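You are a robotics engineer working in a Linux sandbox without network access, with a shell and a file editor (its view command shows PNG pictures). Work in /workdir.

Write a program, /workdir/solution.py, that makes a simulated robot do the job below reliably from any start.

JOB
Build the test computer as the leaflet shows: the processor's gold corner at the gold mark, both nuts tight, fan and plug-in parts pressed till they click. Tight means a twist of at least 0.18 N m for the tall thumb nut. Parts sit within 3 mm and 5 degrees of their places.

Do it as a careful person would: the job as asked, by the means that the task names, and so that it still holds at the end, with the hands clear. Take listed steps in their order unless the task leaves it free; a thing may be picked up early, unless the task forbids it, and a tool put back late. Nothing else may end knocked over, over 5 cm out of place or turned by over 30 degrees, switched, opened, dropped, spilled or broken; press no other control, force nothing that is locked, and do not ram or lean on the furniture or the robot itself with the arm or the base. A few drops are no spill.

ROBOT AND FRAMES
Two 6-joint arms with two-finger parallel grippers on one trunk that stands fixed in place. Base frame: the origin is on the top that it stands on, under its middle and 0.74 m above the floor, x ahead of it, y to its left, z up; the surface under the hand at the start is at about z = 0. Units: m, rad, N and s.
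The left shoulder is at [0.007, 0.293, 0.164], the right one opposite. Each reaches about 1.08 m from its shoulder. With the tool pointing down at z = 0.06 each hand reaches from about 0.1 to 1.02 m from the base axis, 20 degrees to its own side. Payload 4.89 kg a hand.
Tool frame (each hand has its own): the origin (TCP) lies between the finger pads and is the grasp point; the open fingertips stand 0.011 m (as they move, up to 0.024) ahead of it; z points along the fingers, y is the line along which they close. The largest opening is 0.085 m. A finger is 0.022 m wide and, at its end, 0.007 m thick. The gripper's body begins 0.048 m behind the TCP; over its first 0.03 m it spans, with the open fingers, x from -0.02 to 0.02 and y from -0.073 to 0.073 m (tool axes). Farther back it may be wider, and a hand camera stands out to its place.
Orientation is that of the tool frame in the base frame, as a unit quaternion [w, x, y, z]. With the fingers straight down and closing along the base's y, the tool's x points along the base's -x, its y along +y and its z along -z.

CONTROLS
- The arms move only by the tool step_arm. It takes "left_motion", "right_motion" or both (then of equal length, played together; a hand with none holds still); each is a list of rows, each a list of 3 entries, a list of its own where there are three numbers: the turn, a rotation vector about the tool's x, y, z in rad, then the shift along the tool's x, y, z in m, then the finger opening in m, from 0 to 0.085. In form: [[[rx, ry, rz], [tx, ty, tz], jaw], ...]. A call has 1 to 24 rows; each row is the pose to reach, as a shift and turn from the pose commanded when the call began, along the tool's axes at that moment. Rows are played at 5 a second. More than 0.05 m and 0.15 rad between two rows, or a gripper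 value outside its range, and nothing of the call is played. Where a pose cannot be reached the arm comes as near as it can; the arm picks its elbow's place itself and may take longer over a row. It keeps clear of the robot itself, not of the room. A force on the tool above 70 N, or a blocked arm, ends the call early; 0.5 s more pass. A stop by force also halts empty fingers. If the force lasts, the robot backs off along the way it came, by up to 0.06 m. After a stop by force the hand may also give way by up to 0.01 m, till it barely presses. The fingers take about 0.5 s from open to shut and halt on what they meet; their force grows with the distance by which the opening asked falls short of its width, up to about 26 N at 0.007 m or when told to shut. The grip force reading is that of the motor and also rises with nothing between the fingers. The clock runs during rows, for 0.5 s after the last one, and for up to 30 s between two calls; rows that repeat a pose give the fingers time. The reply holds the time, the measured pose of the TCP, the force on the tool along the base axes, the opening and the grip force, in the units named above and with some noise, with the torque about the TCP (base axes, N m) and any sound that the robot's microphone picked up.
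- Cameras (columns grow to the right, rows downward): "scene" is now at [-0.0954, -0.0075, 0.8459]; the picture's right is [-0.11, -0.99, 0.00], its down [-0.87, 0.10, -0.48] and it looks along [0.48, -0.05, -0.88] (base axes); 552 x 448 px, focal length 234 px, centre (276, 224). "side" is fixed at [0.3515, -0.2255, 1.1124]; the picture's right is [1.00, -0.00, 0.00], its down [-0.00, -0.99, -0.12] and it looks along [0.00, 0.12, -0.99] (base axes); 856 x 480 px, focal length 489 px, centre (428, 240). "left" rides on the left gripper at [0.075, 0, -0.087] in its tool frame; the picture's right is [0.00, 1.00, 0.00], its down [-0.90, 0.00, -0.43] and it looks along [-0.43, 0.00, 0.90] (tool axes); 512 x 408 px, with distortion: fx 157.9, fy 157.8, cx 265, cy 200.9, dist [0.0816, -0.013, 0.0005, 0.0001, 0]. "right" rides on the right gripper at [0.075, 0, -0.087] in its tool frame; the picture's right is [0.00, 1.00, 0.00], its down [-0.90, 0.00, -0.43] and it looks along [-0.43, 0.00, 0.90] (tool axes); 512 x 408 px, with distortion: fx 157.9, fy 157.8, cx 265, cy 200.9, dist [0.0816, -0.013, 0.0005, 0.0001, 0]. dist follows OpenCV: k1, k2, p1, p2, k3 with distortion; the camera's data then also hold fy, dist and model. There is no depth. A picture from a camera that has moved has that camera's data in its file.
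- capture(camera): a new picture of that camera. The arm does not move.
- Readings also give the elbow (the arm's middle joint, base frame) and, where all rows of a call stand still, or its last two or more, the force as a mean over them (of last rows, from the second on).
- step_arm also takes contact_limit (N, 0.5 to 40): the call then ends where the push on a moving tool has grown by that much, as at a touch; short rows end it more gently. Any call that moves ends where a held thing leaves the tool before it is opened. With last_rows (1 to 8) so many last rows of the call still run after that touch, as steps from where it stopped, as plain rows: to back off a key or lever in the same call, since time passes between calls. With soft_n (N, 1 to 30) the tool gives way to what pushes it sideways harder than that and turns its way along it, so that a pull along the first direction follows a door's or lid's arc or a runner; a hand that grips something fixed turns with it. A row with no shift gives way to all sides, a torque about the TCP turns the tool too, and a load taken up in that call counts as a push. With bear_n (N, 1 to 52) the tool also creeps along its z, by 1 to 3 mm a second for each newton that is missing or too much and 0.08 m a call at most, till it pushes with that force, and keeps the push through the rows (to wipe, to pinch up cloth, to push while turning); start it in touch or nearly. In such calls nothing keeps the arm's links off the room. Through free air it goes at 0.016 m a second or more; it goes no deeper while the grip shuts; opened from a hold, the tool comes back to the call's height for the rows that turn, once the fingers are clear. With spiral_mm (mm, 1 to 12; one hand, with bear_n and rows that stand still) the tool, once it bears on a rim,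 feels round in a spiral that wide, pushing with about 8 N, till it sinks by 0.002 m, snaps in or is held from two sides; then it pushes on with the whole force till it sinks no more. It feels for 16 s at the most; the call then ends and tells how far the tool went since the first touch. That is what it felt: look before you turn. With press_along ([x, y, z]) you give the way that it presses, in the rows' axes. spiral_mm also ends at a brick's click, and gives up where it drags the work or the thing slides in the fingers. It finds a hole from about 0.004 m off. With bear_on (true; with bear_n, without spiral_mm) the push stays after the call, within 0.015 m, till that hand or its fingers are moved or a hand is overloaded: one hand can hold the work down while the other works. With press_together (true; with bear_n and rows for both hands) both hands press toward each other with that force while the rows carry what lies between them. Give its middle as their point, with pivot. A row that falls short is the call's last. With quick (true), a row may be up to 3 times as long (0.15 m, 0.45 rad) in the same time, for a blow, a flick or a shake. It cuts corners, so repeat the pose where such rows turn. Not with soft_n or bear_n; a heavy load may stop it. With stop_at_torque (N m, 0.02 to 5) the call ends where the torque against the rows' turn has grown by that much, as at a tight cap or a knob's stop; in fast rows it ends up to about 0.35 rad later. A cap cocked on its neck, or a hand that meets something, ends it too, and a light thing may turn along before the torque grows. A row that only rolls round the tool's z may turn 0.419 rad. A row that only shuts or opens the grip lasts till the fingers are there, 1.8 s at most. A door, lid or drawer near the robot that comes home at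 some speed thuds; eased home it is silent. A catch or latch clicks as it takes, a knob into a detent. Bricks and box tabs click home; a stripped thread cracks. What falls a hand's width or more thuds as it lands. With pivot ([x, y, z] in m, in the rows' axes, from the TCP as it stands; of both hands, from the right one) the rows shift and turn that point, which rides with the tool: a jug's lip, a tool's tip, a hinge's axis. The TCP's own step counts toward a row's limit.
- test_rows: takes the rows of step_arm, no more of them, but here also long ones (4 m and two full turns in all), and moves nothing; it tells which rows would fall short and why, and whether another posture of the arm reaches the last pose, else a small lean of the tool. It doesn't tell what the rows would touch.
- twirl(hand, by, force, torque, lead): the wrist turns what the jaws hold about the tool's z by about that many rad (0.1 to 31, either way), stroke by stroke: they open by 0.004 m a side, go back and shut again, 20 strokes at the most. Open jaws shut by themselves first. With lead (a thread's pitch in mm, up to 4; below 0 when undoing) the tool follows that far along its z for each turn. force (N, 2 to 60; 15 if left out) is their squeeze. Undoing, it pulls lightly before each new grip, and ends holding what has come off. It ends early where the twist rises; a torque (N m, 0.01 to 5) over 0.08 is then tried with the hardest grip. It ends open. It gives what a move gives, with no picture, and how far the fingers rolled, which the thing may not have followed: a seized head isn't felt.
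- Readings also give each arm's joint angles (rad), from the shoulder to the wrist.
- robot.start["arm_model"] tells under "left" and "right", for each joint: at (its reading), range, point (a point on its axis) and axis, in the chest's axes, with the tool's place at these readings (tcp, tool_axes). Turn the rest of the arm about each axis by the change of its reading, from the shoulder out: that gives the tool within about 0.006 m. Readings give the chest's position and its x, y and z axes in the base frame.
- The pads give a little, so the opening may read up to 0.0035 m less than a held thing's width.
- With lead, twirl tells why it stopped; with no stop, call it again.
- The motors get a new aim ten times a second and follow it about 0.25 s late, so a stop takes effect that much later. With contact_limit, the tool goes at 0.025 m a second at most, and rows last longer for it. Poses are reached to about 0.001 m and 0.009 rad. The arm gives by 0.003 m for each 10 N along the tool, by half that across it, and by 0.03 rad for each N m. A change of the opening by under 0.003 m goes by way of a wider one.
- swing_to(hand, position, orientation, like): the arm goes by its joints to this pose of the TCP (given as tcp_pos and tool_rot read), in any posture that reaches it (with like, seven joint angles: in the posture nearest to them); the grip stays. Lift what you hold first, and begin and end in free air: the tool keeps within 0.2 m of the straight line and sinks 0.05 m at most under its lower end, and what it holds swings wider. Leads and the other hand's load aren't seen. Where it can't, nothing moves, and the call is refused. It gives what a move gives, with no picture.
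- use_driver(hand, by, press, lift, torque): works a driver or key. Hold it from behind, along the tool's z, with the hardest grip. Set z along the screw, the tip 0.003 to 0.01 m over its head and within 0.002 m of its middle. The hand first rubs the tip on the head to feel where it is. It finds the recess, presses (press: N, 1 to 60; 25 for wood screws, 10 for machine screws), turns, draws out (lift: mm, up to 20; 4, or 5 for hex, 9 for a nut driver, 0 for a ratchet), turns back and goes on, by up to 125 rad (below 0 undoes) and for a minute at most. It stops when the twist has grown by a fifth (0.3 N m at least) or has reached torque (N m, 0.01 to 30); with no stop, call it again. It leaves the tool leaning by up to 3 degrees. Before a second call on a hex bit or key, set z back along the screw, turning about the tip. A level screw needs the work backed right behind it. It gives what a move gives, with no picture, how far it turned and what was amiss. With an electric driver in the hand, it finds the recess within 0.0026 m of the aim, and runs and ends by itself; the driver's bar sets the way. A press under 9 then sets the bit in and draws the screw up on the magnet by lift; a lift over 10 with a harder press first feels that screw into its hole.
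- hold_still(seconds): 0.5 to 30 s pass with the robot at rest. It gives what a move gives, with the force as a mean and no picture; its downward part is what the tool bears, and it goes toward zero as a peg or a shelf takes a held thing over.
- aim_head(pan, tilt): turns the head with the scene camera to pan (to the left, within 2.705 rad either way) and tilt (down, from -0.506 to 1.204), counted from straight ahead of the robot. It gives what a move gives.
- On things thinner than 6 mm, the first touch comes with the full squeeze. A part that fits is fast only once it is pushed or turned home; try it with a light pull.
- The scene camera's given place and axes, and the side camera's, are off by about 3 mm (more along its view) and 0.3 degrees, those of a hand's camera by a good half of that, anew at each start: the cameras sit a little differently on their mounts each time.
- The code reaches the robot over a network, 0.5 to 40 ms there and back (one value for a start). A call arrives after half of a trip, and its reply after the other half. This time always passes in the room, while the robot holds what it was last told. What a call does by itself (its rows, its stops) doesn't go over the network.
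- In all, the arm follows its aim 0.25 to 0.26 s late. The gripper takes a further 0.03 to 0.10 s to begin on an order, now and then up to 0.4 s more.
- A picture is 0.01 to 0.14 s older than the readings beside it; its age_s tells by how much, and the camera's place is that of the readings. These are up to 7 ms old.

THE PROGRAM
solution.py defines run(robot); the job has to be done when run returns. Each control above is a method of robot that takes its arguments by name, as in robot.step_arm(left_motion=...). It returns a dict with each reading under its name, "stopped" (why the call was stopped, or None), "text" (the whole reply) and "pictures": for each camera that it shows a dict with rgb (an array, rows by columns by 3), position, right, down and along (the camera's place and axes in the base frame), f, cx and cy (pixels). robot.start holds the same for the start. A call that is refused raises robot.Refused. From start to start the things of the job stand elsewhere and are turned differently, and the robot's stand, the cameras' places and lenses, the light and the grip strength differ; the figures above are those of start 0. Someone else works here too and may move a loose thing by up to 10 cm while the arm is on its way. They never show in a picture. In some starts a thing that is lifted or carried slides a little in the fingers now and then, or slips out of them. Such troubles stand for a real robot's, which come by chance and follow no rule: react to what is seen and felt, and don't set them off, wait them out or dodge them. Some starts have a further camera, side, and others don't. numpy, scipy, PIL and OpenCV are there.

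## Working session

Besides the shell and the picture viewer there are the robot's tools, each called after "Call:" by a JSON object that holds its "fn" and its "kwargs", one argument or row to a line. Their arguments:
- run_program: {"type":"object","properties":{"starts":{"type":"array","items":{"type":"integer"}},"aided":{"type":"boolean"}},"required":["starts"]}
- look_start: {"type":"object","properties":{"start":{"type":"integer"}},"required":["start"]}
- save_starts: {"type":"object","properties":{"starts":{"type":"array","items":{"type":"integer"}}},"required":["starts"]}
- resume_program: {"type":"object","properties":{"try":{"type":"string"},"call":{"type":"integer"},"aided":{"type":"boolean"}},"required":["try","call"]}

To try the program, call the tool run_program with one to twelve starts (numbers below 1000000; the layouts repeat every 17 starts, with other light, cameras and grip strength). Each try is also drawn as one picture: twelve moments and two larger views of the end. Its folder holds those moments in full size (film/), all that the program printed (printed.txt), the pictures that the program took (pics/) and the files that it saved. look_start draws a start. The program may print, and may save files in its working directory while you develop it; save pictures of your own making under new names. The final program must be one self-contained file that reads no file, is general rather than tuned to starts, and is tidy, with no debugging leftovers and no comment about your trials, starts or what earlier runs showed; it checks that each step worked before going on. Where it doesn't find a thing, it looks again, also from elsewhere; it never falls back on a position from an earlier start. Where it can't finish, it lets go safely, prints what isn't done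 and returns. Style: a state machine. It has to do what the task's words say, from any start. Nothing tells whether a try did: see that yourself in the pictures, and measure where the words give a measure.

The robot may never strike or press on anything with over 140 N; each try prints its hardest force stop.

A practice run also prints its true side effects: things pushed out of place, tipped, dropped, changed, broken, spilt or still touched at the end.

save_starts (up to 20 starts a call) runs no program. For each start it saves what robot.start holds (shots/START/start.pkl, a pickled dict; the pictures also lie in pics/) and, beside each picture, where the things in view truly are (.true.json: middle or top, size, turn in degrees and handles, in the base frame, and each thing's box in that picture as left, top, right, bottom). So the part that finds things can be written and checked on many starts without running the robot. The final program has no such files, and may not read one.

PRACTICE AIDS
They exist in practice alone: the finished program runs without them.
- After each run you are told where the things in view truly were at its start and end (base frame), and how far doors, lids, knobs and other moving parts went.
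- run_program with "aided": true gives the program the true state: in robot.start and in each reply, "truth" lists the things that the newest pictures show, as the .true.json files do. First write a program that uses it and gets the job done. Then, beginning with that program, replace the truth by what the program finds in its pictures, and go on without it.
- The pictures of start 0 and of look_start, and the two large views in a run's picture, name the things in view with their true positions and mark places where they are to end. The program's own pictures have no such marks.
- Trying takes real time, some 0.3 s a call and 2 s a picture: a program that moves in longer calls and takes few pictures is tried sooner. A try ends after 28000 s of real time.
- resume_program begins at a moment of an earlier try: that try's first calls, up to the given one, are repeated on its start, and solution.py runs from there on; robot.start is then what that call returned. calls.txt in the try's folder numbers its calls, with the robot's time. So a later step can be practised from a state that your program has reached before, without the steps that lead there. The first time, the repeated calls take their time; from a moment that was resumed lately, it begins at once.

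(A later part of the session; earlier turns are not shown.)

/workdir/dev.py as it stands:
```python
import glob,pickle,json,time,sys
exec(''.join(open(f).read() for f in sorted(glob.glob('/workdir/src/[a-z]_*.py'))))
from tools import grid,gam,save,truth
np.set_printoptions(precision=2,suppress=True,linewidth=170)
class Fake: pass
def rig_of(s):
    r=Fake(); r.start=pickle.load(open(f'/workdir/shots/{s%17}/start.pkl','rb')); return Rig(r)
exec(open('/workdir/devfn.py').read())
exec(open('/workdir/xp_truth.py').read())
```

```bash
kill -- -$(cat /tmp/bash_jobs.1000/94521c9034de/pid) 2>/dev/null; pkill -f fake.py; cd /workdir; ls; wc src/*.py; cat src/k_job.py
```

```text
MR.pkl
ba.py
base0.py
cal0.pkl
close.pkl
dbg.py
dev.py
devfn.py
e1.py
e2.py
ed.py
fake.py
found_0.pkl
found_10.pkl
lg.sh
m1.py
m2.py
m3.py
m4.py
m5.py
m6.py
m7.py
mk.sh
pics
q1.py
q10.py
q2.py
q3.py
q4.py
q5.py
q6.py
q7.py
q8.py
q9.py
r1.py
r2.py
r3.py
r4.py
r5.py
runs
s1.py
s2.py
s3.py
shots
solution.py
src
src_ctx3
src_ctx4
src_ctx5
start0
t2.py
t_find.py
t_plan.py
tools.py
truths.pkl
u1.py
u2.py
u3.py
u4.py
u5.py
u6.py
u7.py
u8.py
v
xp1.py
xp2.py
xp3.py
xp4.py
xp5.py
xp_common.py
xp_log.py
xp_truth.py
   178    719   6289 src/a_geometry.py
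   190   1374  10262 src/b_shape.py
   200   1448  11768 src/c_view.py
   131    781   5903 src/d_models.py
   148   1085   8252 src/e_parts.py
   169   1214  10078 src/f_find.py
   274   1538  13313 src/g_hand.py
   321   2178  16871 src/h_plan.py
   232   1483  12469 src/i_cell.py
   429   1835  18299 src/k_job.py
  2272  13655 113504 total


# ----------------------------------------------------------------------------
# The job
# ----------------------------------------------------------------------------

NUT_TORQUE = 0.25  # N m
NUT_PITCH = 1.0
PATIENCE = 12      # troubles with one part before the job is given up
DITHER = [(0, 0), (0, 0), (0, 1.2), (0, -1.2), (1.2, 0), (-1.2, 0)]  # where to aim, try by try


class Job:
    """The state machine: each state is a method that returns the next state."""

    def __init__(self, robot):
        self.cell = Cell(robot)
        self.rig, self.bench = self.cell.rig, self.cell.bench
        self.part = self.hand = None  # the part whose turn it is, and the hand that deals with it
        self.reviews = 0
        self.begin_afresh()

    def begin_afresh(self):
        self.troubles = self.misses = self.rounds = self.thumbings = 0
        self.last_seen, self.guesses, self.views = None, [], []
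        self.pick = self.put = self.meeting = None
        self.shunned = []
        self.watched = self.leaning = False

    def run(self):
        state = self.survey
        while state:
            try:
                state = state()
            except (Trouble, self.rig.robot.Refused) as trouble:
                print(f"{self.part.name if self.part else 'bench'}: {trouble}")
                self.troubles += 1
                if state in (self.give_up, self.finish):
                    break
                state = self.recover if self.troubles <= PATIENCE else self.give_up
        undone = [part.name for part in self.bench.parts if not (part.fitted and self.bench.sits_right(part))]
        print("Not done: " + ", ".join(undone) if undone else "The test computer is built.")

    # Finding

    def survey(self):
        cell = self.cell
        first = cell.find_mainboard()
        close, wide = [], []
        for hand in cell.hands:
            close += cell.look_from(hand, cell.board_poses(hand))
            wide += cell.look_from(hand, cell.overview_poses(hand))
        if len(close) < 4 or cell.calibrate(close, first + wide) < 0.55:
            raise Trouble("the pictures of the mainboard do not agree")
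        cell.take_stock(close + wide, thorough=False)
        return self.next_part

    def next_part(self):
        self.begin_afresh()
        self.part = next((part for part in self.bench.parts if not part.fitted), None)
        if self.part is None:
            return self.review
        return self.find if self.part.pose is None else self.inspect

    def find(self):
        """Look for the part round where it was last, then over the whole bench."""
        part, cell = self.part, self.cell
        if not self.guesses and self.last_seen is not None:
            around_here, self.last_seen = self.last_seen, None
            self.guesses = cell.guesses(part, cell.look_round(around_here), grid_of(around_here, 130, 130), 0.05)[:2]
        if self.guesses:
            part.pose = self.guesses.pop(0)
        else:
            self.rounds += 1
            cell.take_stock(cell.look_over_bench(((110, -50), (-50, 110), (200, -130))[self.rounds % 3]), thorough=True)
        if part.pose is None:
            raise Trouble("it is not to be seen")
        return self.inspect

    def inspect(self):
        part = self.part
        self.views = self.cell.close_views(part)
        if not (self.views and self.cell.recognise(part, self.views)):
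            if not part.decoys:
                self.last_seen = part.middle
            part.decoys.append(part.middle)
            part.pose = None
            raise Trouble("it is not where it seemed to be")
        self.cell.measure_neighbours(part, self.views)
        part.decoys, self.guesses = [], []
        return self.judge

    def judge(self):
        """A part that is in its seat already needs only what is still missing."""
        part, fastening = self.part, self.part.design.fastening
        beside, above = self.bench.astray(part)
        self.leaning = fastening == CLICKED and part.fast and beside < 10 and above < 3.5
        if self.bench.sits_right(part) and (part.fast or fastening == LAID) or self.leaning and part.straightenings >= 2:
            part.fitted = True
            return self.next_part
        if fastening == SCREWED and beside < 4 and above < part.design.entered:
            return self.screw
        if fastening == CLICKED and not self.leaning and beside < 4 and above < 7 and self.thumbings < 2:
            return self.thumb
        part.straightenings += self.leaning
        return self.plan

    # Taking

    def plan(self):
        part, hands = self.part, self.cell.hands
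        grips = [grip for grip in part.design.grips
                 if all(max(apart(part.pose @ grip.pose, tool)) > 15 for tool in self.shunned)]
        direct, cost = plan_direct(hands, self.bench, part, part.pose, grips)
        self.pick, self.put, self.meeting = *(direct or (None, None)), None
        if cost > 18 and not self.leaning:
            picks = reaches(hands, part.design, grips, [part.pose], self.bench.things(part), 150)
            passed, passed_cost = plan_handover(picks, self.bench, part)
            if passed_cost + 3 < cost:
                self.pick, self.put, self.meeting = passed
            elif not direct and picks:
                self.pick = picks[0]
        if self.pick is None:
            self.shunned = []
            raise Trouble("there is no room to take it")
        self.hand = self.pick.hand
        return self.approach

    def approach(self):
        """Come near, and see whether the part is still there."""
        part, hand, cell, crown = self.part, self.hand, self.cell, self.part.design.crown
        cell.park(hand.other)
        self.shunned.append(self.pick.tool)
        cell.go(hand, self.pick.tool @ shift(0, 0, -45), self.pick.opening)
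        view = hand.look()
        _, pose = cell.measure(part, part.pose, self.views + [view])
        moved = norm(carry(pose, crown) - carry(part.pose, crown)).max() > 3
        if moved or likeness(part.design.shape, pose[None], [view], screens=self.bench.things(part))[0] < 0.35:
            self.shunned.pop()
            hand.advance(-30)
            raise Trouble("it is no longer as it was")
        part.pose = pose
        return self.grasp

    def grasp(self):
        part, hand, grip = self.part, self.hand, self.pick.grip
        self.reach_in(hand, part.pose @ grip.pose)
        hand.set_jaw(0)
        if not hand.pinches(grip):
            hand.let_go(self.pick.opening)
            raise Trouble("the fingers did not close on it as they should")
        pose, part.pose = part.pose, None
        hand.take(part, grip, pose)
        if self.leaning:
            return self.straighten
        if hand.lift(30, contact_limit=15) and hand.holding:
            hand.let_go(self.pick.opening)
            part.pose = pose
            raise Trouble("it does not come free")
        part.fast = False
        self.check_hold()
        self.shunned.pop()
        if self.put is None:
            return self.set_down
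        return self.carry_over if self.meeting is None else self.hand_over

    def reach_in(self, hand, goal):
        """Slide the open fingers round a part."""
        hand.settle(goal @ shift(0, 0, -26), fingertips(hand.opening), (0.65, 0.65, 1.0))
        if hand.advance(26, 8, wait=1, contact_limit=6) and apart(hand.tool, goal)[0] > 2.5:
            hand.advance(-45)
            raise Trouble("the fingers met something")

    def check_hold(self):
        if not self.hand.pinches(self.hand.grip):
            raise Trouble("it has slipped in the fingers, or out of them")

    def hand_over(self):
        giver, taker, grip, cell = self.hand, self.hand.other, self.put.grip, self.cell
        cell.go(giver, self.meeting @ inverse(giver.carried))
        self.check_hold()
        opening = min(WIDE, grip.width + 10)
        cell.go(taker, giver.load @ grip.pose @ shift(0, 0, -60), opening)
        if not cell.measure_load(giver, [giver.look(), taker.look()]):
            raise Trouble("it is not seen in the fingers")
        if hands_clear(self.part.design, giver.present_grip(), grip, opening) < 0.5:
            raise Trouble("it has moved too far in the fingers to be passed on")
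        self.reach_in(taker, giver.load @ grip.pose)
        taker.set_jaw(0)
        if not taker.pinches(grip):
            taker.let_go(opening)
            raise Trouble("the other hand did not get hold of it")
        taker.take(self.part, grip, giver.load)
        self.hand = taker
        giver.let_go(giver.opening + 8, 60)
        self.check_hold()
        return self.carry_over

    def regrip(self):
        """The part sits so in the fingers that it can't be fitted: pass it to the other hand, or put it down."""
        hand = self.hand
        passed, _ = plan_handover([Reach(hand, hand.present_grip(), hand.load, hand.opening, 0)], self.bench, self.part)
        if passed is None:
            return self.set_down
        _, self.put, self.meeting = passed
        self.cell.park(hand.other)
        return self.hand_over

    def set_down(self):
        """Put the part on a clear spot, to take it anew."""
        hand = self.hand
        self.cell.park(hand.other)
        spots = list(itertools.islice(clear_spots(hand, self.bench), 16))
        if not spots:
            raise Trouble("there is no clear spot for it")
        handy = (spot for spot in spots if plan_direct(self.cell.hands, self.bench, self.part, spot, self.part.design.grips)[0])
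        self.cell.go(hand, raised(next(handy, spots[0]) @ inverse(hand.carried), 25))
        hand.lift(-40, 4, contact_limit=3)
        self.part.pose = hand.load
        hand.let_go(hand.opening + 10)
        return self.inspect

    # Fitting

    def seat(self):
        return self.bench.seat_near(self.part, self.put.pose)

    def height(self):
        """How far the held part is above its seat."""
        return self.hand.load[2, 3] - self.seat()[2, 3]

    def carry_over(self):
        hand, lead = self.hand, self.part.design.lead
        self.cell.park(hand.other)
        self.cell.go(hand, raised(self.seat() @ inverse(hand.carried), lead + 14))
        self.check_hold()
        self.watched = self.cell.watch(hand.other, lead + 14)
        return self.aim

    def look_with_both(self):
        return [self.hand.look()] + ([self.hand.other.look()] if self.watched else [])

    def aim(self):
        hand, cell = self.hand, self.cell
        self.check_hold()
        views = self.look_with_both()
        if not cell.measure_load(hand, views):
            raise Trouble("it is not seen in the fingers")
        cell.measure_board(views)
        goal = self.seat() @ inverse(hand.carried)
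        if hand.arm.solve(goal, hand.joints) is None or hand_boxes(round(hand.opening + 3)).at(goal).gap(self.bench.things()) < -1.5:
            return self.regrip
        return self.insert

    def insert(self):
        """Lower the part till it bears, and feel for the way in if it has met the rim."""
        hand, design = self.hand, self.part.design
        goal = self.seat() @ shift(*DITHER[self.misses % len(DITHER)], 0) @ inverse(hand.carried)
        foot = carry(hand.carried, design.foot)
        self.rig.heard.clear()
        for _ in range(3):
            hand.settle(raised(goal, design.lead + 2), foot, (0.45, 0.45, 1.5))
            hand.lift(-design.lead - 6, 2, contact_limit=4)
            self.check_hold()
            if self.height() < 3 or hand.offset(goal, foot)[:2].max() < 1:
                break
        hand.bear(5)
        if self.height() > design.entered:
            hand.bear(10, spiral_mm=3)
        if self.height() > design.entered:
            return self.withdraw
        return self.push_home if design.fastening == CLICKED else self.release

    def push_home(self):
        self.press(10, 16, 22)
        return self.release if self.part.fast or self.height() < 2.5 else self.withdraw

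    def press(self, *forces):
        """Press ever harder till the part clicks."""
        for force in forces:
            self.hand.bear(force, 5)
            if self.rig.has_heard("snap"):
                self.part.fast = True
                break

    def withdraw(self):
        self.misses += 1
        self.hand.ease()
        self.hand.lift(self.part.design.lead + 14 - self.height())
        if self.misses % len(DITHER) == 0:
            raise Trouble("it does not go in")
        return self.aim

    def straighten(self):
        """Bring the top of a part that leans in its slot back over its foot."""
        hand = self.hand
        goal = self.seat() @ inverse(hand.carried)
        for _ in range(4):
            lean = (inverse(hand.tool) @ goal)[1, 3]
            if abs(lean) > 0.4:
                hand.move(hand.aim @ shift(0, lean, 0), 1.5, wait=1)
        self.watched = False
        return self.release

    def release(self):
        hand, part = self.hand, self.part
        hand.ease()
        part.pose = raised(self.seat(), self.height() if part.design.fastening == SCREWED else 0)
        hand.let_go(hand.opening + self.put.opening - hand.grip.width)
        return self.screw if part.design.fastening == SCREWED else self.check

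    def come_above(self, grips, pose):
        """Bring a hand above one of the grips on the part. Returns that Reach."""
        ways = reaches(self.cell.hands, self.part.design, grips, [pose], self.bench.things(self.part), 1)
        if not ways:
            raise Trouble("there is no room above it")
        way = min(ways, key=lambda way: way.cost + 2 * (way.hand is not self.hand))
        self.hand, self.watched = way.hand, False
        self.cell.park(way.hand.other)
        self.cell.go(way.hand, raised(way.tool, 30), way.grip.width and way.grip.width + 9)
        return way

    def screw(self):
        """Run the nut down with long strokes of the wrist, then tighten it."""
        part = self.part
        seat = self.bench.seats(part)[0]
        height = part.pose[2, 3] - seat[2, 3]
        way = self.come_above(part.design.from_above(NUT_HEAD, 8), raised(seat, height))
        hand, sense = way.hand, way.hand.arm.axes[5] @ way.hand.arm.tool[:3, 2]
        self.reach_in(hand, way.tool)
        for _ in range(int(height / NUT_PITCH)):
            hand.roll(-2.9 - sense * hand.joints[5])
            hand.set_jaw(0)
            stopped = not hand.pinches(way.grip) or hand.roll(5.8, stop_at_torque=0.12)
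            hand.set_jaw(NUT_HEAD + 9)
            if stopped:
                break
            hand.lift(-NUT_PITCH * 5.8 / (2 * np.pi))
        for _ in range(3):
            reply = self.rig.call("twirl", hand=hand.side, by=12, force=15, torque=NUT_TORQUE, lead=NUT_PITCH)
            hand.aim = hand.tool
            if reply["stopped"]:
                break
        part.pose, part.fast = seat, "torque asked for" in str(reply["stopped"])
        hand.let_go(NUT_HEAD + 9)
        return self.check

    def thumb(self):
        """Press the part home with the tips of the shut fingers."""
        part = self.part
        self.thumbings += 1
        seat = self.bench.seat_near(part, part.pose)
        hand = self.come_above(part.design.from_above(0, -1), raised(seat, part.pose[2, 3] - seat[2, 3])).hand
        self.rig.heard.clear()
        hand.lift(-22)
        hand.lift(-18, 2, contact_limit=4)
        self.press(15, 25, 35)
        hand.lift(55)
        hand.set_jaw(WIDE)
        part.pose = seat
        return self.check

    def check(self):
        """See whether the part sits at its place."""
        part = self.part
        views = self.look_with_both()
        self.cell.measure_board(views)
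        merit, pose = self.cell.measure_near(part, self.bench.seat_near(part, part.pose), views)
        if merit < 0.35:
            raise Trouble("it is not seen at its place")
        part.pose = pose
        if not self.bench.sits_right(part):
            raise Trouble("it does not sit right")
        if not part.fast and part.design.fastening != LAID:
            raise Trouble("it is not fast")
        part.fitted = True
        part.pose = self.bench.seat_near(part, pose)
        return self.next_part

    def review(self):
        """See that the plug-in parts have not been pushed askew since they were fitted."""
        self.reviews += 1
        views = []
        for part in self.bench.parts:
            if part.design.fastening == CLICKED and part.design is not FAN and self.reviews <= 3:
                if not (views and all(view.sees_well(part.middle + part.design.size * Z / 2) for view in views)):
                    views = self.cell.close_views(part)
                    self.cell.measure_board(views)
                merit, pose = self.cell.measure_near(part, part.pose, views) if views else (0, None)
                if merit > 0.5:
                    part.pose = pose
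                    part.fitted = self.bench.sits_right(part) or part.straightenings >= 2
        return self.finish if all(part.fitted for part in self.bench.parts) else self.next_part

    # Ending, well or badly

    def recover(self):
        """Get back to a known state after a step that has not worked."""
        part = self.part
        if part is None:
            return self.survey if not self.reviews else self.review
        for hand in self.cell.hands:
            if hand.part:
                hand.set_jaw(0)
                if hand.holding:
                    self.hand = hand
                    return self.regrip if hand.pinches(hand.grip) else self.set_down
                self.last_seen, hand.part = hand.load[:3, 3], None
                hand.lift(max(0, 120 - hand.aim[2, 3]))
        return self.find if part.pose is None else self.inspect

    def give_up(self):
        for self.hand in self.cell.hands:
            if self.hand.holding:
                try:
                    self.set_down()
                except Trouble:
                    self.hand.lift(-self.hand.aim[2, 3], contact_limit=3)
                    self.hand.let_go(self.hand.opening + 10)
        return self.finish

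    def finish(self):
        for hand in sorted(self.cell.hands, key=lambda hand: hand is self.hand):
            self.cell.park(hand)
        return None


def run(robot):
    Job(robot).run()
```

```bash
cd /workdir; cat src/h_plan.py
```

```text
# ----------------------------------------------------------------------------
# What stands where, and the ways round it
# ----------------------------------------------------------------------------

MAINBOARD, KIT, LEAFLET = mainboard_shape(), kit_shape(), leaflet_shape()
LOOSE_LAYER = block((-200, 900), (-900, 900), (0, 50))


class Trouble(Exception):
    """A step has not worked."""


class Bench:
    """What is known about the things on the bench."""

    def __init__(self):
        self.kit = self.board = self.leaflet = None
        self.parts = parts_list()

    def fixed(self):
        boxes = MAST
        if self.kit is not None:
            boxes += (BENCH + KIT.boxes).at(self.kit) + MAINBOARD.boxes.at(self.board)
        if self.leaflet is not None:
            boxes += (LEAFLET.boxes.at(LEAN) + block((70, 195), around(0, 420), (0, 120))).at(self.leaflet)
        return boxes

    def things(self, *without):
        """All that is known to stand about."""
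        return self.fixed() + total(part.boxes for part in self.parts if part.pose is not None and part not in without)

    def move_board(self, board):
        for part in self.parts:
            if part.fitted:
                part.pose = board @ inverse(self.board) @ part.pose
        self.board = board

    def seats(self, part):
        return [self.board @ part.seat @ spin for spin in part.design.turns]

    def seat_near(self, part, pose):
        return min(self.seats(part), key=lambda seat: apart(seat, pose)[1])

    def astray(self, part):
        """How far the top of a part is beside its place, and how far above or below it."""
        way = carry(part.pose, part.design.crown) - carry(self.seat_near(part, part.pose), part.design.crown)
        return norm(way[:, :2]).max(), abs(way[:, 2]).max()

    def sits_right(self, part):
        beside, above = self.astray(part)
        return beside < part.design.leeway and above < 3


def clearance(hand, joints, gripper, obstacles):
    """How near the arm, with the gripper's boxes, comes to the obstacles or to its own foot."""
    links = hand.arm.links(joints)
    gripper = gripper.at(hand.arm.forward(joints))
    return min((links[2:] + gripper).gap(obstacles), (links[6:] + gripper).gap(links[:3]) - 10)


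def explore(first, last, passable):
    """Stops on a way between two postures, found by chance steps from both ends; or None."""
    trees = [[first]], [[last]]
    for attempt in range(700):
        mine, theirs = trees[attempt % 2], trees[1 - attempt % 2]
        path = mine[int(len(mine) * np.sqrt(CHANCE.random()))]
        step = path[-1] + CHANCE.normal(size=6) * CHANCE.uniform(0.05, 0.4) * (1, 0.7, 1, 1.3, 1, 1)
        if passable(path[-1], step):
            mine.append(path + [step])
            nearest = min(theirs, key=lambda other: norm(other[-1] - step))
            if passable(step, nearest[-1]):
                stops, short = (mine[-1] + nearest[::-1])[::-1 if attempt % 2 else 1], [first]
                while len(stops) > 1:
                    stops = stops[next((k for k in range(len(stops) - 1, 1, -1) if passable(stops[0], stops[k])), 1):]
                    short.append(stops[0])
                return short
    return None


def route(hand, goal, things, opening=None, inventive=True):
    """Rows that take the hand to a pose without touching anything, if possible up, across and down; or None."""
    arm = hand.arm
    first, last = arm.solve(hand.aim, hand.joints), arm.solve(goal)
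    if last is None:
        return None
    first = hand.joints if first is None else first
    gripper = hand.gripper() + (Boxes() if opening is None else hand.gripper(opening))
    near = things + hand.other.body()
    ends = [(obstacles, [clearance(hand, joints, gripper, obstacles) for joints in (first, last)]) for obstacles in (near, LOOSE_LAYER)]

    def free(joints):
        """The hand may be close to things only near the ends of its way."""
        away = norm(arm.forward(joints)[:3, 3] - [hand.aim[:3, 3], goal[:3, 3]])
        return all(clearance(hand, joints, gripper, obstacles) > min(13, *(np.array(rooms) - 2 + slope * np.maximum(away - slack, 0)))
                   for (obstacles, rooms), slack, slope in zip(ends, (45, 15), (0.15, 0.4)))

    def passable(start, end):
        return arm.allows(end) and all(map(free, arm.swing(start, end, 18)[::-1]))

    for height in (0, 110, 150, 200, 260, 330):
        top, over = (raised(pose, max(0, height - pose[2, 3])) for pose in (hand.aim, goal))
        rise, sink = arm.line(first, top), arm.line(last, over)
        if rise and sink and passable(rise[-1], sink[-1]) and all(map(free, rise + sink)):
            across = arm.swing(rise[-1], sink[-1])
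            path = rise[1:] + rise[1:][-1:] + across + sink[:0:-1] + [last] * (len(sink) > 1)
            return [arm.forward(joints) for joints in path[:-1]] + [goal]
    stops = explore(first, last, passable) if inventive else None
    return stops and [arm.forward(joints) for start, end in zip(stops, stops[1:]) for joints in arm.swing(start, end, 30) + [end]][:-1] + [goal]


def overhead(point, yaw, forward=0.0, sideways=0.0):
    """The tool pointing down, with its camera above the given point, or that far behind or beside it."""
    return shift(*point) @ turn(Z, yaw) @ shift(75 - forward, sideways, 0) @ DOWN


def viewpoints(hand, bench, part):
    """Two nearby poses from which the hand's camera sees a part well, from its two long sides."""
    point, top = part.middle, part.top
    things, gripper = bench.things() + hand.other.home_body, hand.gripper(WIDE)
    screens = things[things.distances(np.array([point]))[0] > 12]
    best, best_cost = None, np.inf
    for yaw, lift, forward, offset in itertools.product(range(0, 360, 30), (45, 70, 100), (25, -15), (0, -45, 45)):
        cost = 0.5 * lift + 0.3 * abs(offset) + 0.15 * abs(forward - 25)
        poses = [overhead((*point[:2], top + lift), yaw, forward, offset + side) for side in (-60, 60)]
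        cost += 0.06 * apart(poses[0], hand.aim)[1] + 0.25 * abs(poses[0][:3, 1] @ part.pose[:3, :3]) @ part.design.size
        if cost > best_cost or any(screens.crossed(np.array([point]), (pose @ hand.mount)[:3, 3]).any() for pose in poses):
            continue
        if all(gripper.at(pose).gap(things) > 14 for pose in poses):
            joints = [hand.arm.solve(pose) for pose in poses]
            if all(one is not None and clearance(hand, one, gripper, things) > 14 for one in joints):
                if abs(joints[0][5] - joints[1][5]) < 1.5:
                    best, best_cost = poses, cost
    return best and sorted(best, key=lambda pose: apart(pose, hand.aim)[0])


def watchpoints(hand, bench, drop):
    """Poses from which a hand with shut fingers sees from the side how the other one lowers its load; the best first."""
    holder, things = hand.other, bench.things()
    body, point, size = holder.body(), holder.load[:3, 3], holder.part.design.size
    near = things + total(body.at(shift(0, 0, rise)) for rise in (-drop, 0, 30))
    screens = things + (knuckles(holder.opening) + PALM + CAMERA_BODY).at(holder.tool)
    own = unit(point - (holder.tool @ holder.mount)[:3, 3])
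    options = []
    for bearing, dip, distance in itertools.product(range(0, 360, 15), (25, 35, 45), (135, 165, 200)):
        camera = shift(*point) @ turn(Z, bearing) @ turn(Y, 90 + dip) @ shift(0, 0, -distance)
        sight = camera[:3, 2]
        if not screens.crossed(np.array([point]), camera[:3, 3]).any():
            broadside = abs(sight @ holder.load[:3, :3]) @ unit(1 / size)
            cost = distance / 30 + dip / 40 + 4 * abs(sight @ own) - 2 * broadside + 1.5 * hand.sign * sight[1]
            for roll, askance in itertools.product(range(0, 360, 45), (15, 32)):
                pose = camera @ turn(Z, roll) @ turn(X, -askance) @ inverse(MOUNT)
                options.append((cost + askance / 40 + 0.008 * apart(pose, hand.aim)[1], pose))
    for _, pose in sorted(options, key=lambda option: option[0]):
        gripper = hand_boxes(0).at(pose)
        on_own_side = hand.sign * (carry(pose, -200 * Z) - carry(holder.tool, -200 * Z))[1] > 60
        if on_own_side and gripper.gap(LOOSE_LAYER) > 6 and gripper.gap(near) > 14:
            joints = hand.arm.solve(pose)
            if joints is not None and clearance(hand, joints, hand_boxes(0), near) > 14:
                yield pose


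class Reach:
    """A grip that a hand can take, or leave, on a part at a pose."""

    def __init__(self, hand, grip, pose, opening, cost):
        self.hand, self.grip, self.opening, self.cost = hand, grip, opening, cost
        self.pose, self.tool = pose, pose @ grip.pose


def swept(opening, width):
    """The room that the gripper needs to come in, shut and go."""
    return hand_boxes(opening) + hand_boxes(opening).at(shift(0, 0, -22)) + hand_boxes(width)[:6]


def fits_part(design, grip, opening):
    body = design.shape.boxes.at(inverse(grip.pose))
    rest = body[design.shape.boxes.distances(np.array([grip.core]))[0] > 0]
    return swept(opening, round(grip.width + 1.5, 1)).gap(rest) > 0.2 and hand_boxes(grip.width)[6:].gap(body) > 1.5


def reach_for(hand, design, grip, pose, things, known):
    """The Reach for a grip, with the widest opening that there is room for; None if it can't be had."""
    tool = pose @ grip.pose
    slant = np.degrees(np.arccos(np.clip(-tool[2, 2], -1, 1)))
    if slant > 56:
        return None
    key = (id(grip), id(pose))
    if key not in known:
        near = things.near(tool[:3, 3], 220)
        options = []
        for spare in (16, 10, 6, 3.5):
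            opening = min(WIDE, grip.width + spare)
            room = swept(opening, grip.width).at(tool).gap(near, far=5.0)
            if room > 0.3 and fits_part(design, grip, opening):
                options.append((4 / (room + 0.7) + 12 / (opening - grip.width), opening))
        known[key] = min(options, default=None)
    if known[key] is None:
        return None
    cost, opening = known[key]
    joints = hand.arm.solve(tool)
    if joints is None or hand.arm.solve(raised(tool, 50), joints) is None or hand.arm.solve(tool @ shift(0, 0, -45)) is None:
        return None
    links = hand.arm.links(joints)
    front = links[6:] + hand_boxes(opening).at(tool)
    if min(links[2:].gap(things), front.gap(links[:3]) - 10, (links + front).gap(hand.other.home_body) - 15) < 10:
        return None
    cost += 0.05 * slant + 0.004 * abs(tool[1, 3] - 250 * hand.sign) + 0.1 * abs(joints[5])
    return Reach(hand, grip, pose, opening, cost)


def reaches(hands, design, grips, poses, things, wanted):
    """The cheapest ways to hold a part at one of the poses."""
    found, known = [], {}
    for grip in grips:
        if len(found) >= wanted and grip.cost > sorted(way.grip.cost + way.cost for way in found)[wanted - 1] - 1.5:
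            break
        ways = (reach_for(hand, design, grip, pose, things, known) for hand in hands for pose in poses)
        found += [way for way in ways if way]
    return sorted(found, key=lambda way: way.grip.cost + way.cost)


def plan_direct(hands, bench, part, pose, grips):
    """The best pair of a Reach at the part and a Reach at its seat with one and the same grip, or None."""
    things, seats, known = bench.things(part), bench.seats(part), {}
    best, best_cost = None, np.inf
    for grip in grips:
        if grip.cost + 3 > best_cost:
            break
        if (seats[0] @ grip.pose)[2, 2] > -0.55:
            continue
        for hand in hands:
            pick = reach_for(hand, part.design, grip, pose, things, known)
            for seat in seats if pick and grip.cost + pick.cost + 1.5 < best_cost else []:
                put = reach_for(hand, part.design, grip, seat, things, known)
                if put and grip.cost + pick.cost + put.cost < best_cost:
                    best, best_cost = (pick, put), grip.cost + pick.cost + put.cost
    return best, best_cost


def clear_spots(hand, bench):
    """Poses in which a hand can leave its load to rest with nothing else near; the handiest first."""
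    design, things = hand.part.design, bench.things()
    floor, places = Floor(things), carry(bench.kit, grid_of((20, 200 * hand.sign), 240, 330))[::7]
    offsets = spread(-1, 1, 0.15) * max(design.size) / 2
    for margin, (rest, yaw) in itertools.product((1 + 70 / max(design.size), 1 + 25 / max(design.size)), resting_ways(hand)):
        heights = np.array([floor.under(places[:, 0] + x, places[:, 1] + y) for x in margin * offsets for y in margin * offsets])
        level = (np.ptp(heights, axis=0) < 1) & (heights[0] < 10)
        nearest = sorted(places[level] + heights[0, level, None] * Z, key=lambda place: norm(place - (420, 200 * hand.sign, 0)))
        pose = turn(Z, yaw) @ rest
        low = design.shape.boxes.at(pose).bounds()[0][:, 2].min()
        for place in nearest[:60:12]:
            spot = shift(*place - carry(pose, design.middle) * (1, 1, 0) - low * Z) @ pose
            tool = spot @ inverse(hand.carried)
            joints = hand.arm.solve(tool)
            if joints is not None and hand.gripper().at(tool).gap(things) > -2:
                if clearance(hand, joints, hand.gripper().at(shift(0, 0, -20)), things + hand.other.home_body) > 8:
                    yield spot
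                    break


def resting_ways(hand):
    """The ways that the load may rest, with the tool at least partly above it, each turned several ways."""
    design = hand.part.design
    spins = [turn(Z, angle) for angle in range(0, 360, 15)] if design.rolls else design.turns
    rests = [min((rest @ spin for spin in spins), key=lambda rest: (rest @ inverse(hand.carried))[2, 2]) for rest in design.rests]
    return itertools.product([rest for rest in rests if (rest @ inverse(hand.carried))[2, 2] < -0.5], (0, 90, 180, 270, 45, 135, 225, 315))


def hands_clear(design, giver, taker, opening):
    """How much room the two grippers leave each other when both are on a part."""
    held = swept(min(WIDE, giver.width + 8), giver.width).at(giver.pose)
    return held.gap(swept(opening, taker.width).at(taker.pose), far=6.0)


def meeting(bench, giver, give, taker, take):
    """A pose in free air at which both hands can hold the part."""
    things = bench.things() + LOOSE_LAYER
    one, two = give.pose[:3, 2], take.pose[:3, 2]
    across = unit(one - two)
    down = unit(one + two) if norm(one + two) > 0.3 else give.pose[:3, 0]
    local = axes_from(-down, -giver.sign * across)
    centre = (give.pose[:3, 3] + take.pose[:3, 3]) / 2
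    best, best_cost = None, np.inf
    for x, z, pitch, yaw in itertools.product((330, 400), (170, 240), (0, -25, 25, 180), (0, -25, 25)):
        pose = shift(x, 0, z) @ turn(Z, yaw) @ turn(Y, pitch) @ inverse(frame(local, centre))
        joints = [hand.arm.solve(pose @ grip.pose) for hand, grip in ((giver, give), (taker, take))]
        if joints[0] is None or joints[1] is None:
            continue
        cost = sum(abs(one[4] - np.pi / 2) + 0.3 * abs(one[3] - 2.1) for one in joints) + 0.002 * z
        if cost < best_cost:
            back = [hand.arm.solve(pose @ grip.pose @ shift(0, 0, -70), one) for hand, grip, one in zip((giver, taker), (give, take), joints)]
            cases = [(hand, own, hand.other.arm.links(joints[1 - k])) for k, hand in enumerate((giver, taker)) for own in (joints[k], back[k])]
            if all(own is not None and clearance(hand, own, hand_boxes(WIDE), things + other) > 15 for hand, own, other in cases):
                best, best_cost = pose, cost
    return best


def plan_handover(picks, bench, part):
    """A Reach at the part, a Reach at its seat for the other hand, and a pose to pass it on; or None."""
    design, things = part.design, bench.things(part)
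    upright = [grip for grip in design.grips if grip.pose[2, 2] < -0.99]
    hands = {pick.hand.other for pick in picks}
    puts = reaches(hands, design, upright, bench.seats(part), things, 150)
    pairs = sorted(((pick.grip.cost + pick.cost + put.grip.cost + put.cost, pick, put) for pick in picks for put in puts
                    if put.hand is not pick.hand and pick.grip.pose[:3, 2] @ put.grip.pose[:3, 2] < 0.4), key=lambda pair: pair[0])
    usable, rooms = [], {}
    for cost, pick, put in pairs:
        if usable and cost > min(usable, key=lambda pair: pair[0])[0] + 1:
            break
        key = (id(pick.grip), id(put.grip))
        if key not in rooms:
            rooms[key] = hands_clear(design, pick.grip, put.grip, min(WIDE, put.grip.width + 10))
        if rooms[key] > 1.5:
            usable.append((cost + 8 / rooms[key], pick, put))
    for cost, pick, put in sorted(usable, key=lambda pair: pair[0])[:12]:
        pose = meeting(bench, pick.hand, pick.grip, put.hand, put.grip)
        if pose is not None:
            return (pick, put, pose), cost
    return None, np.inf
```

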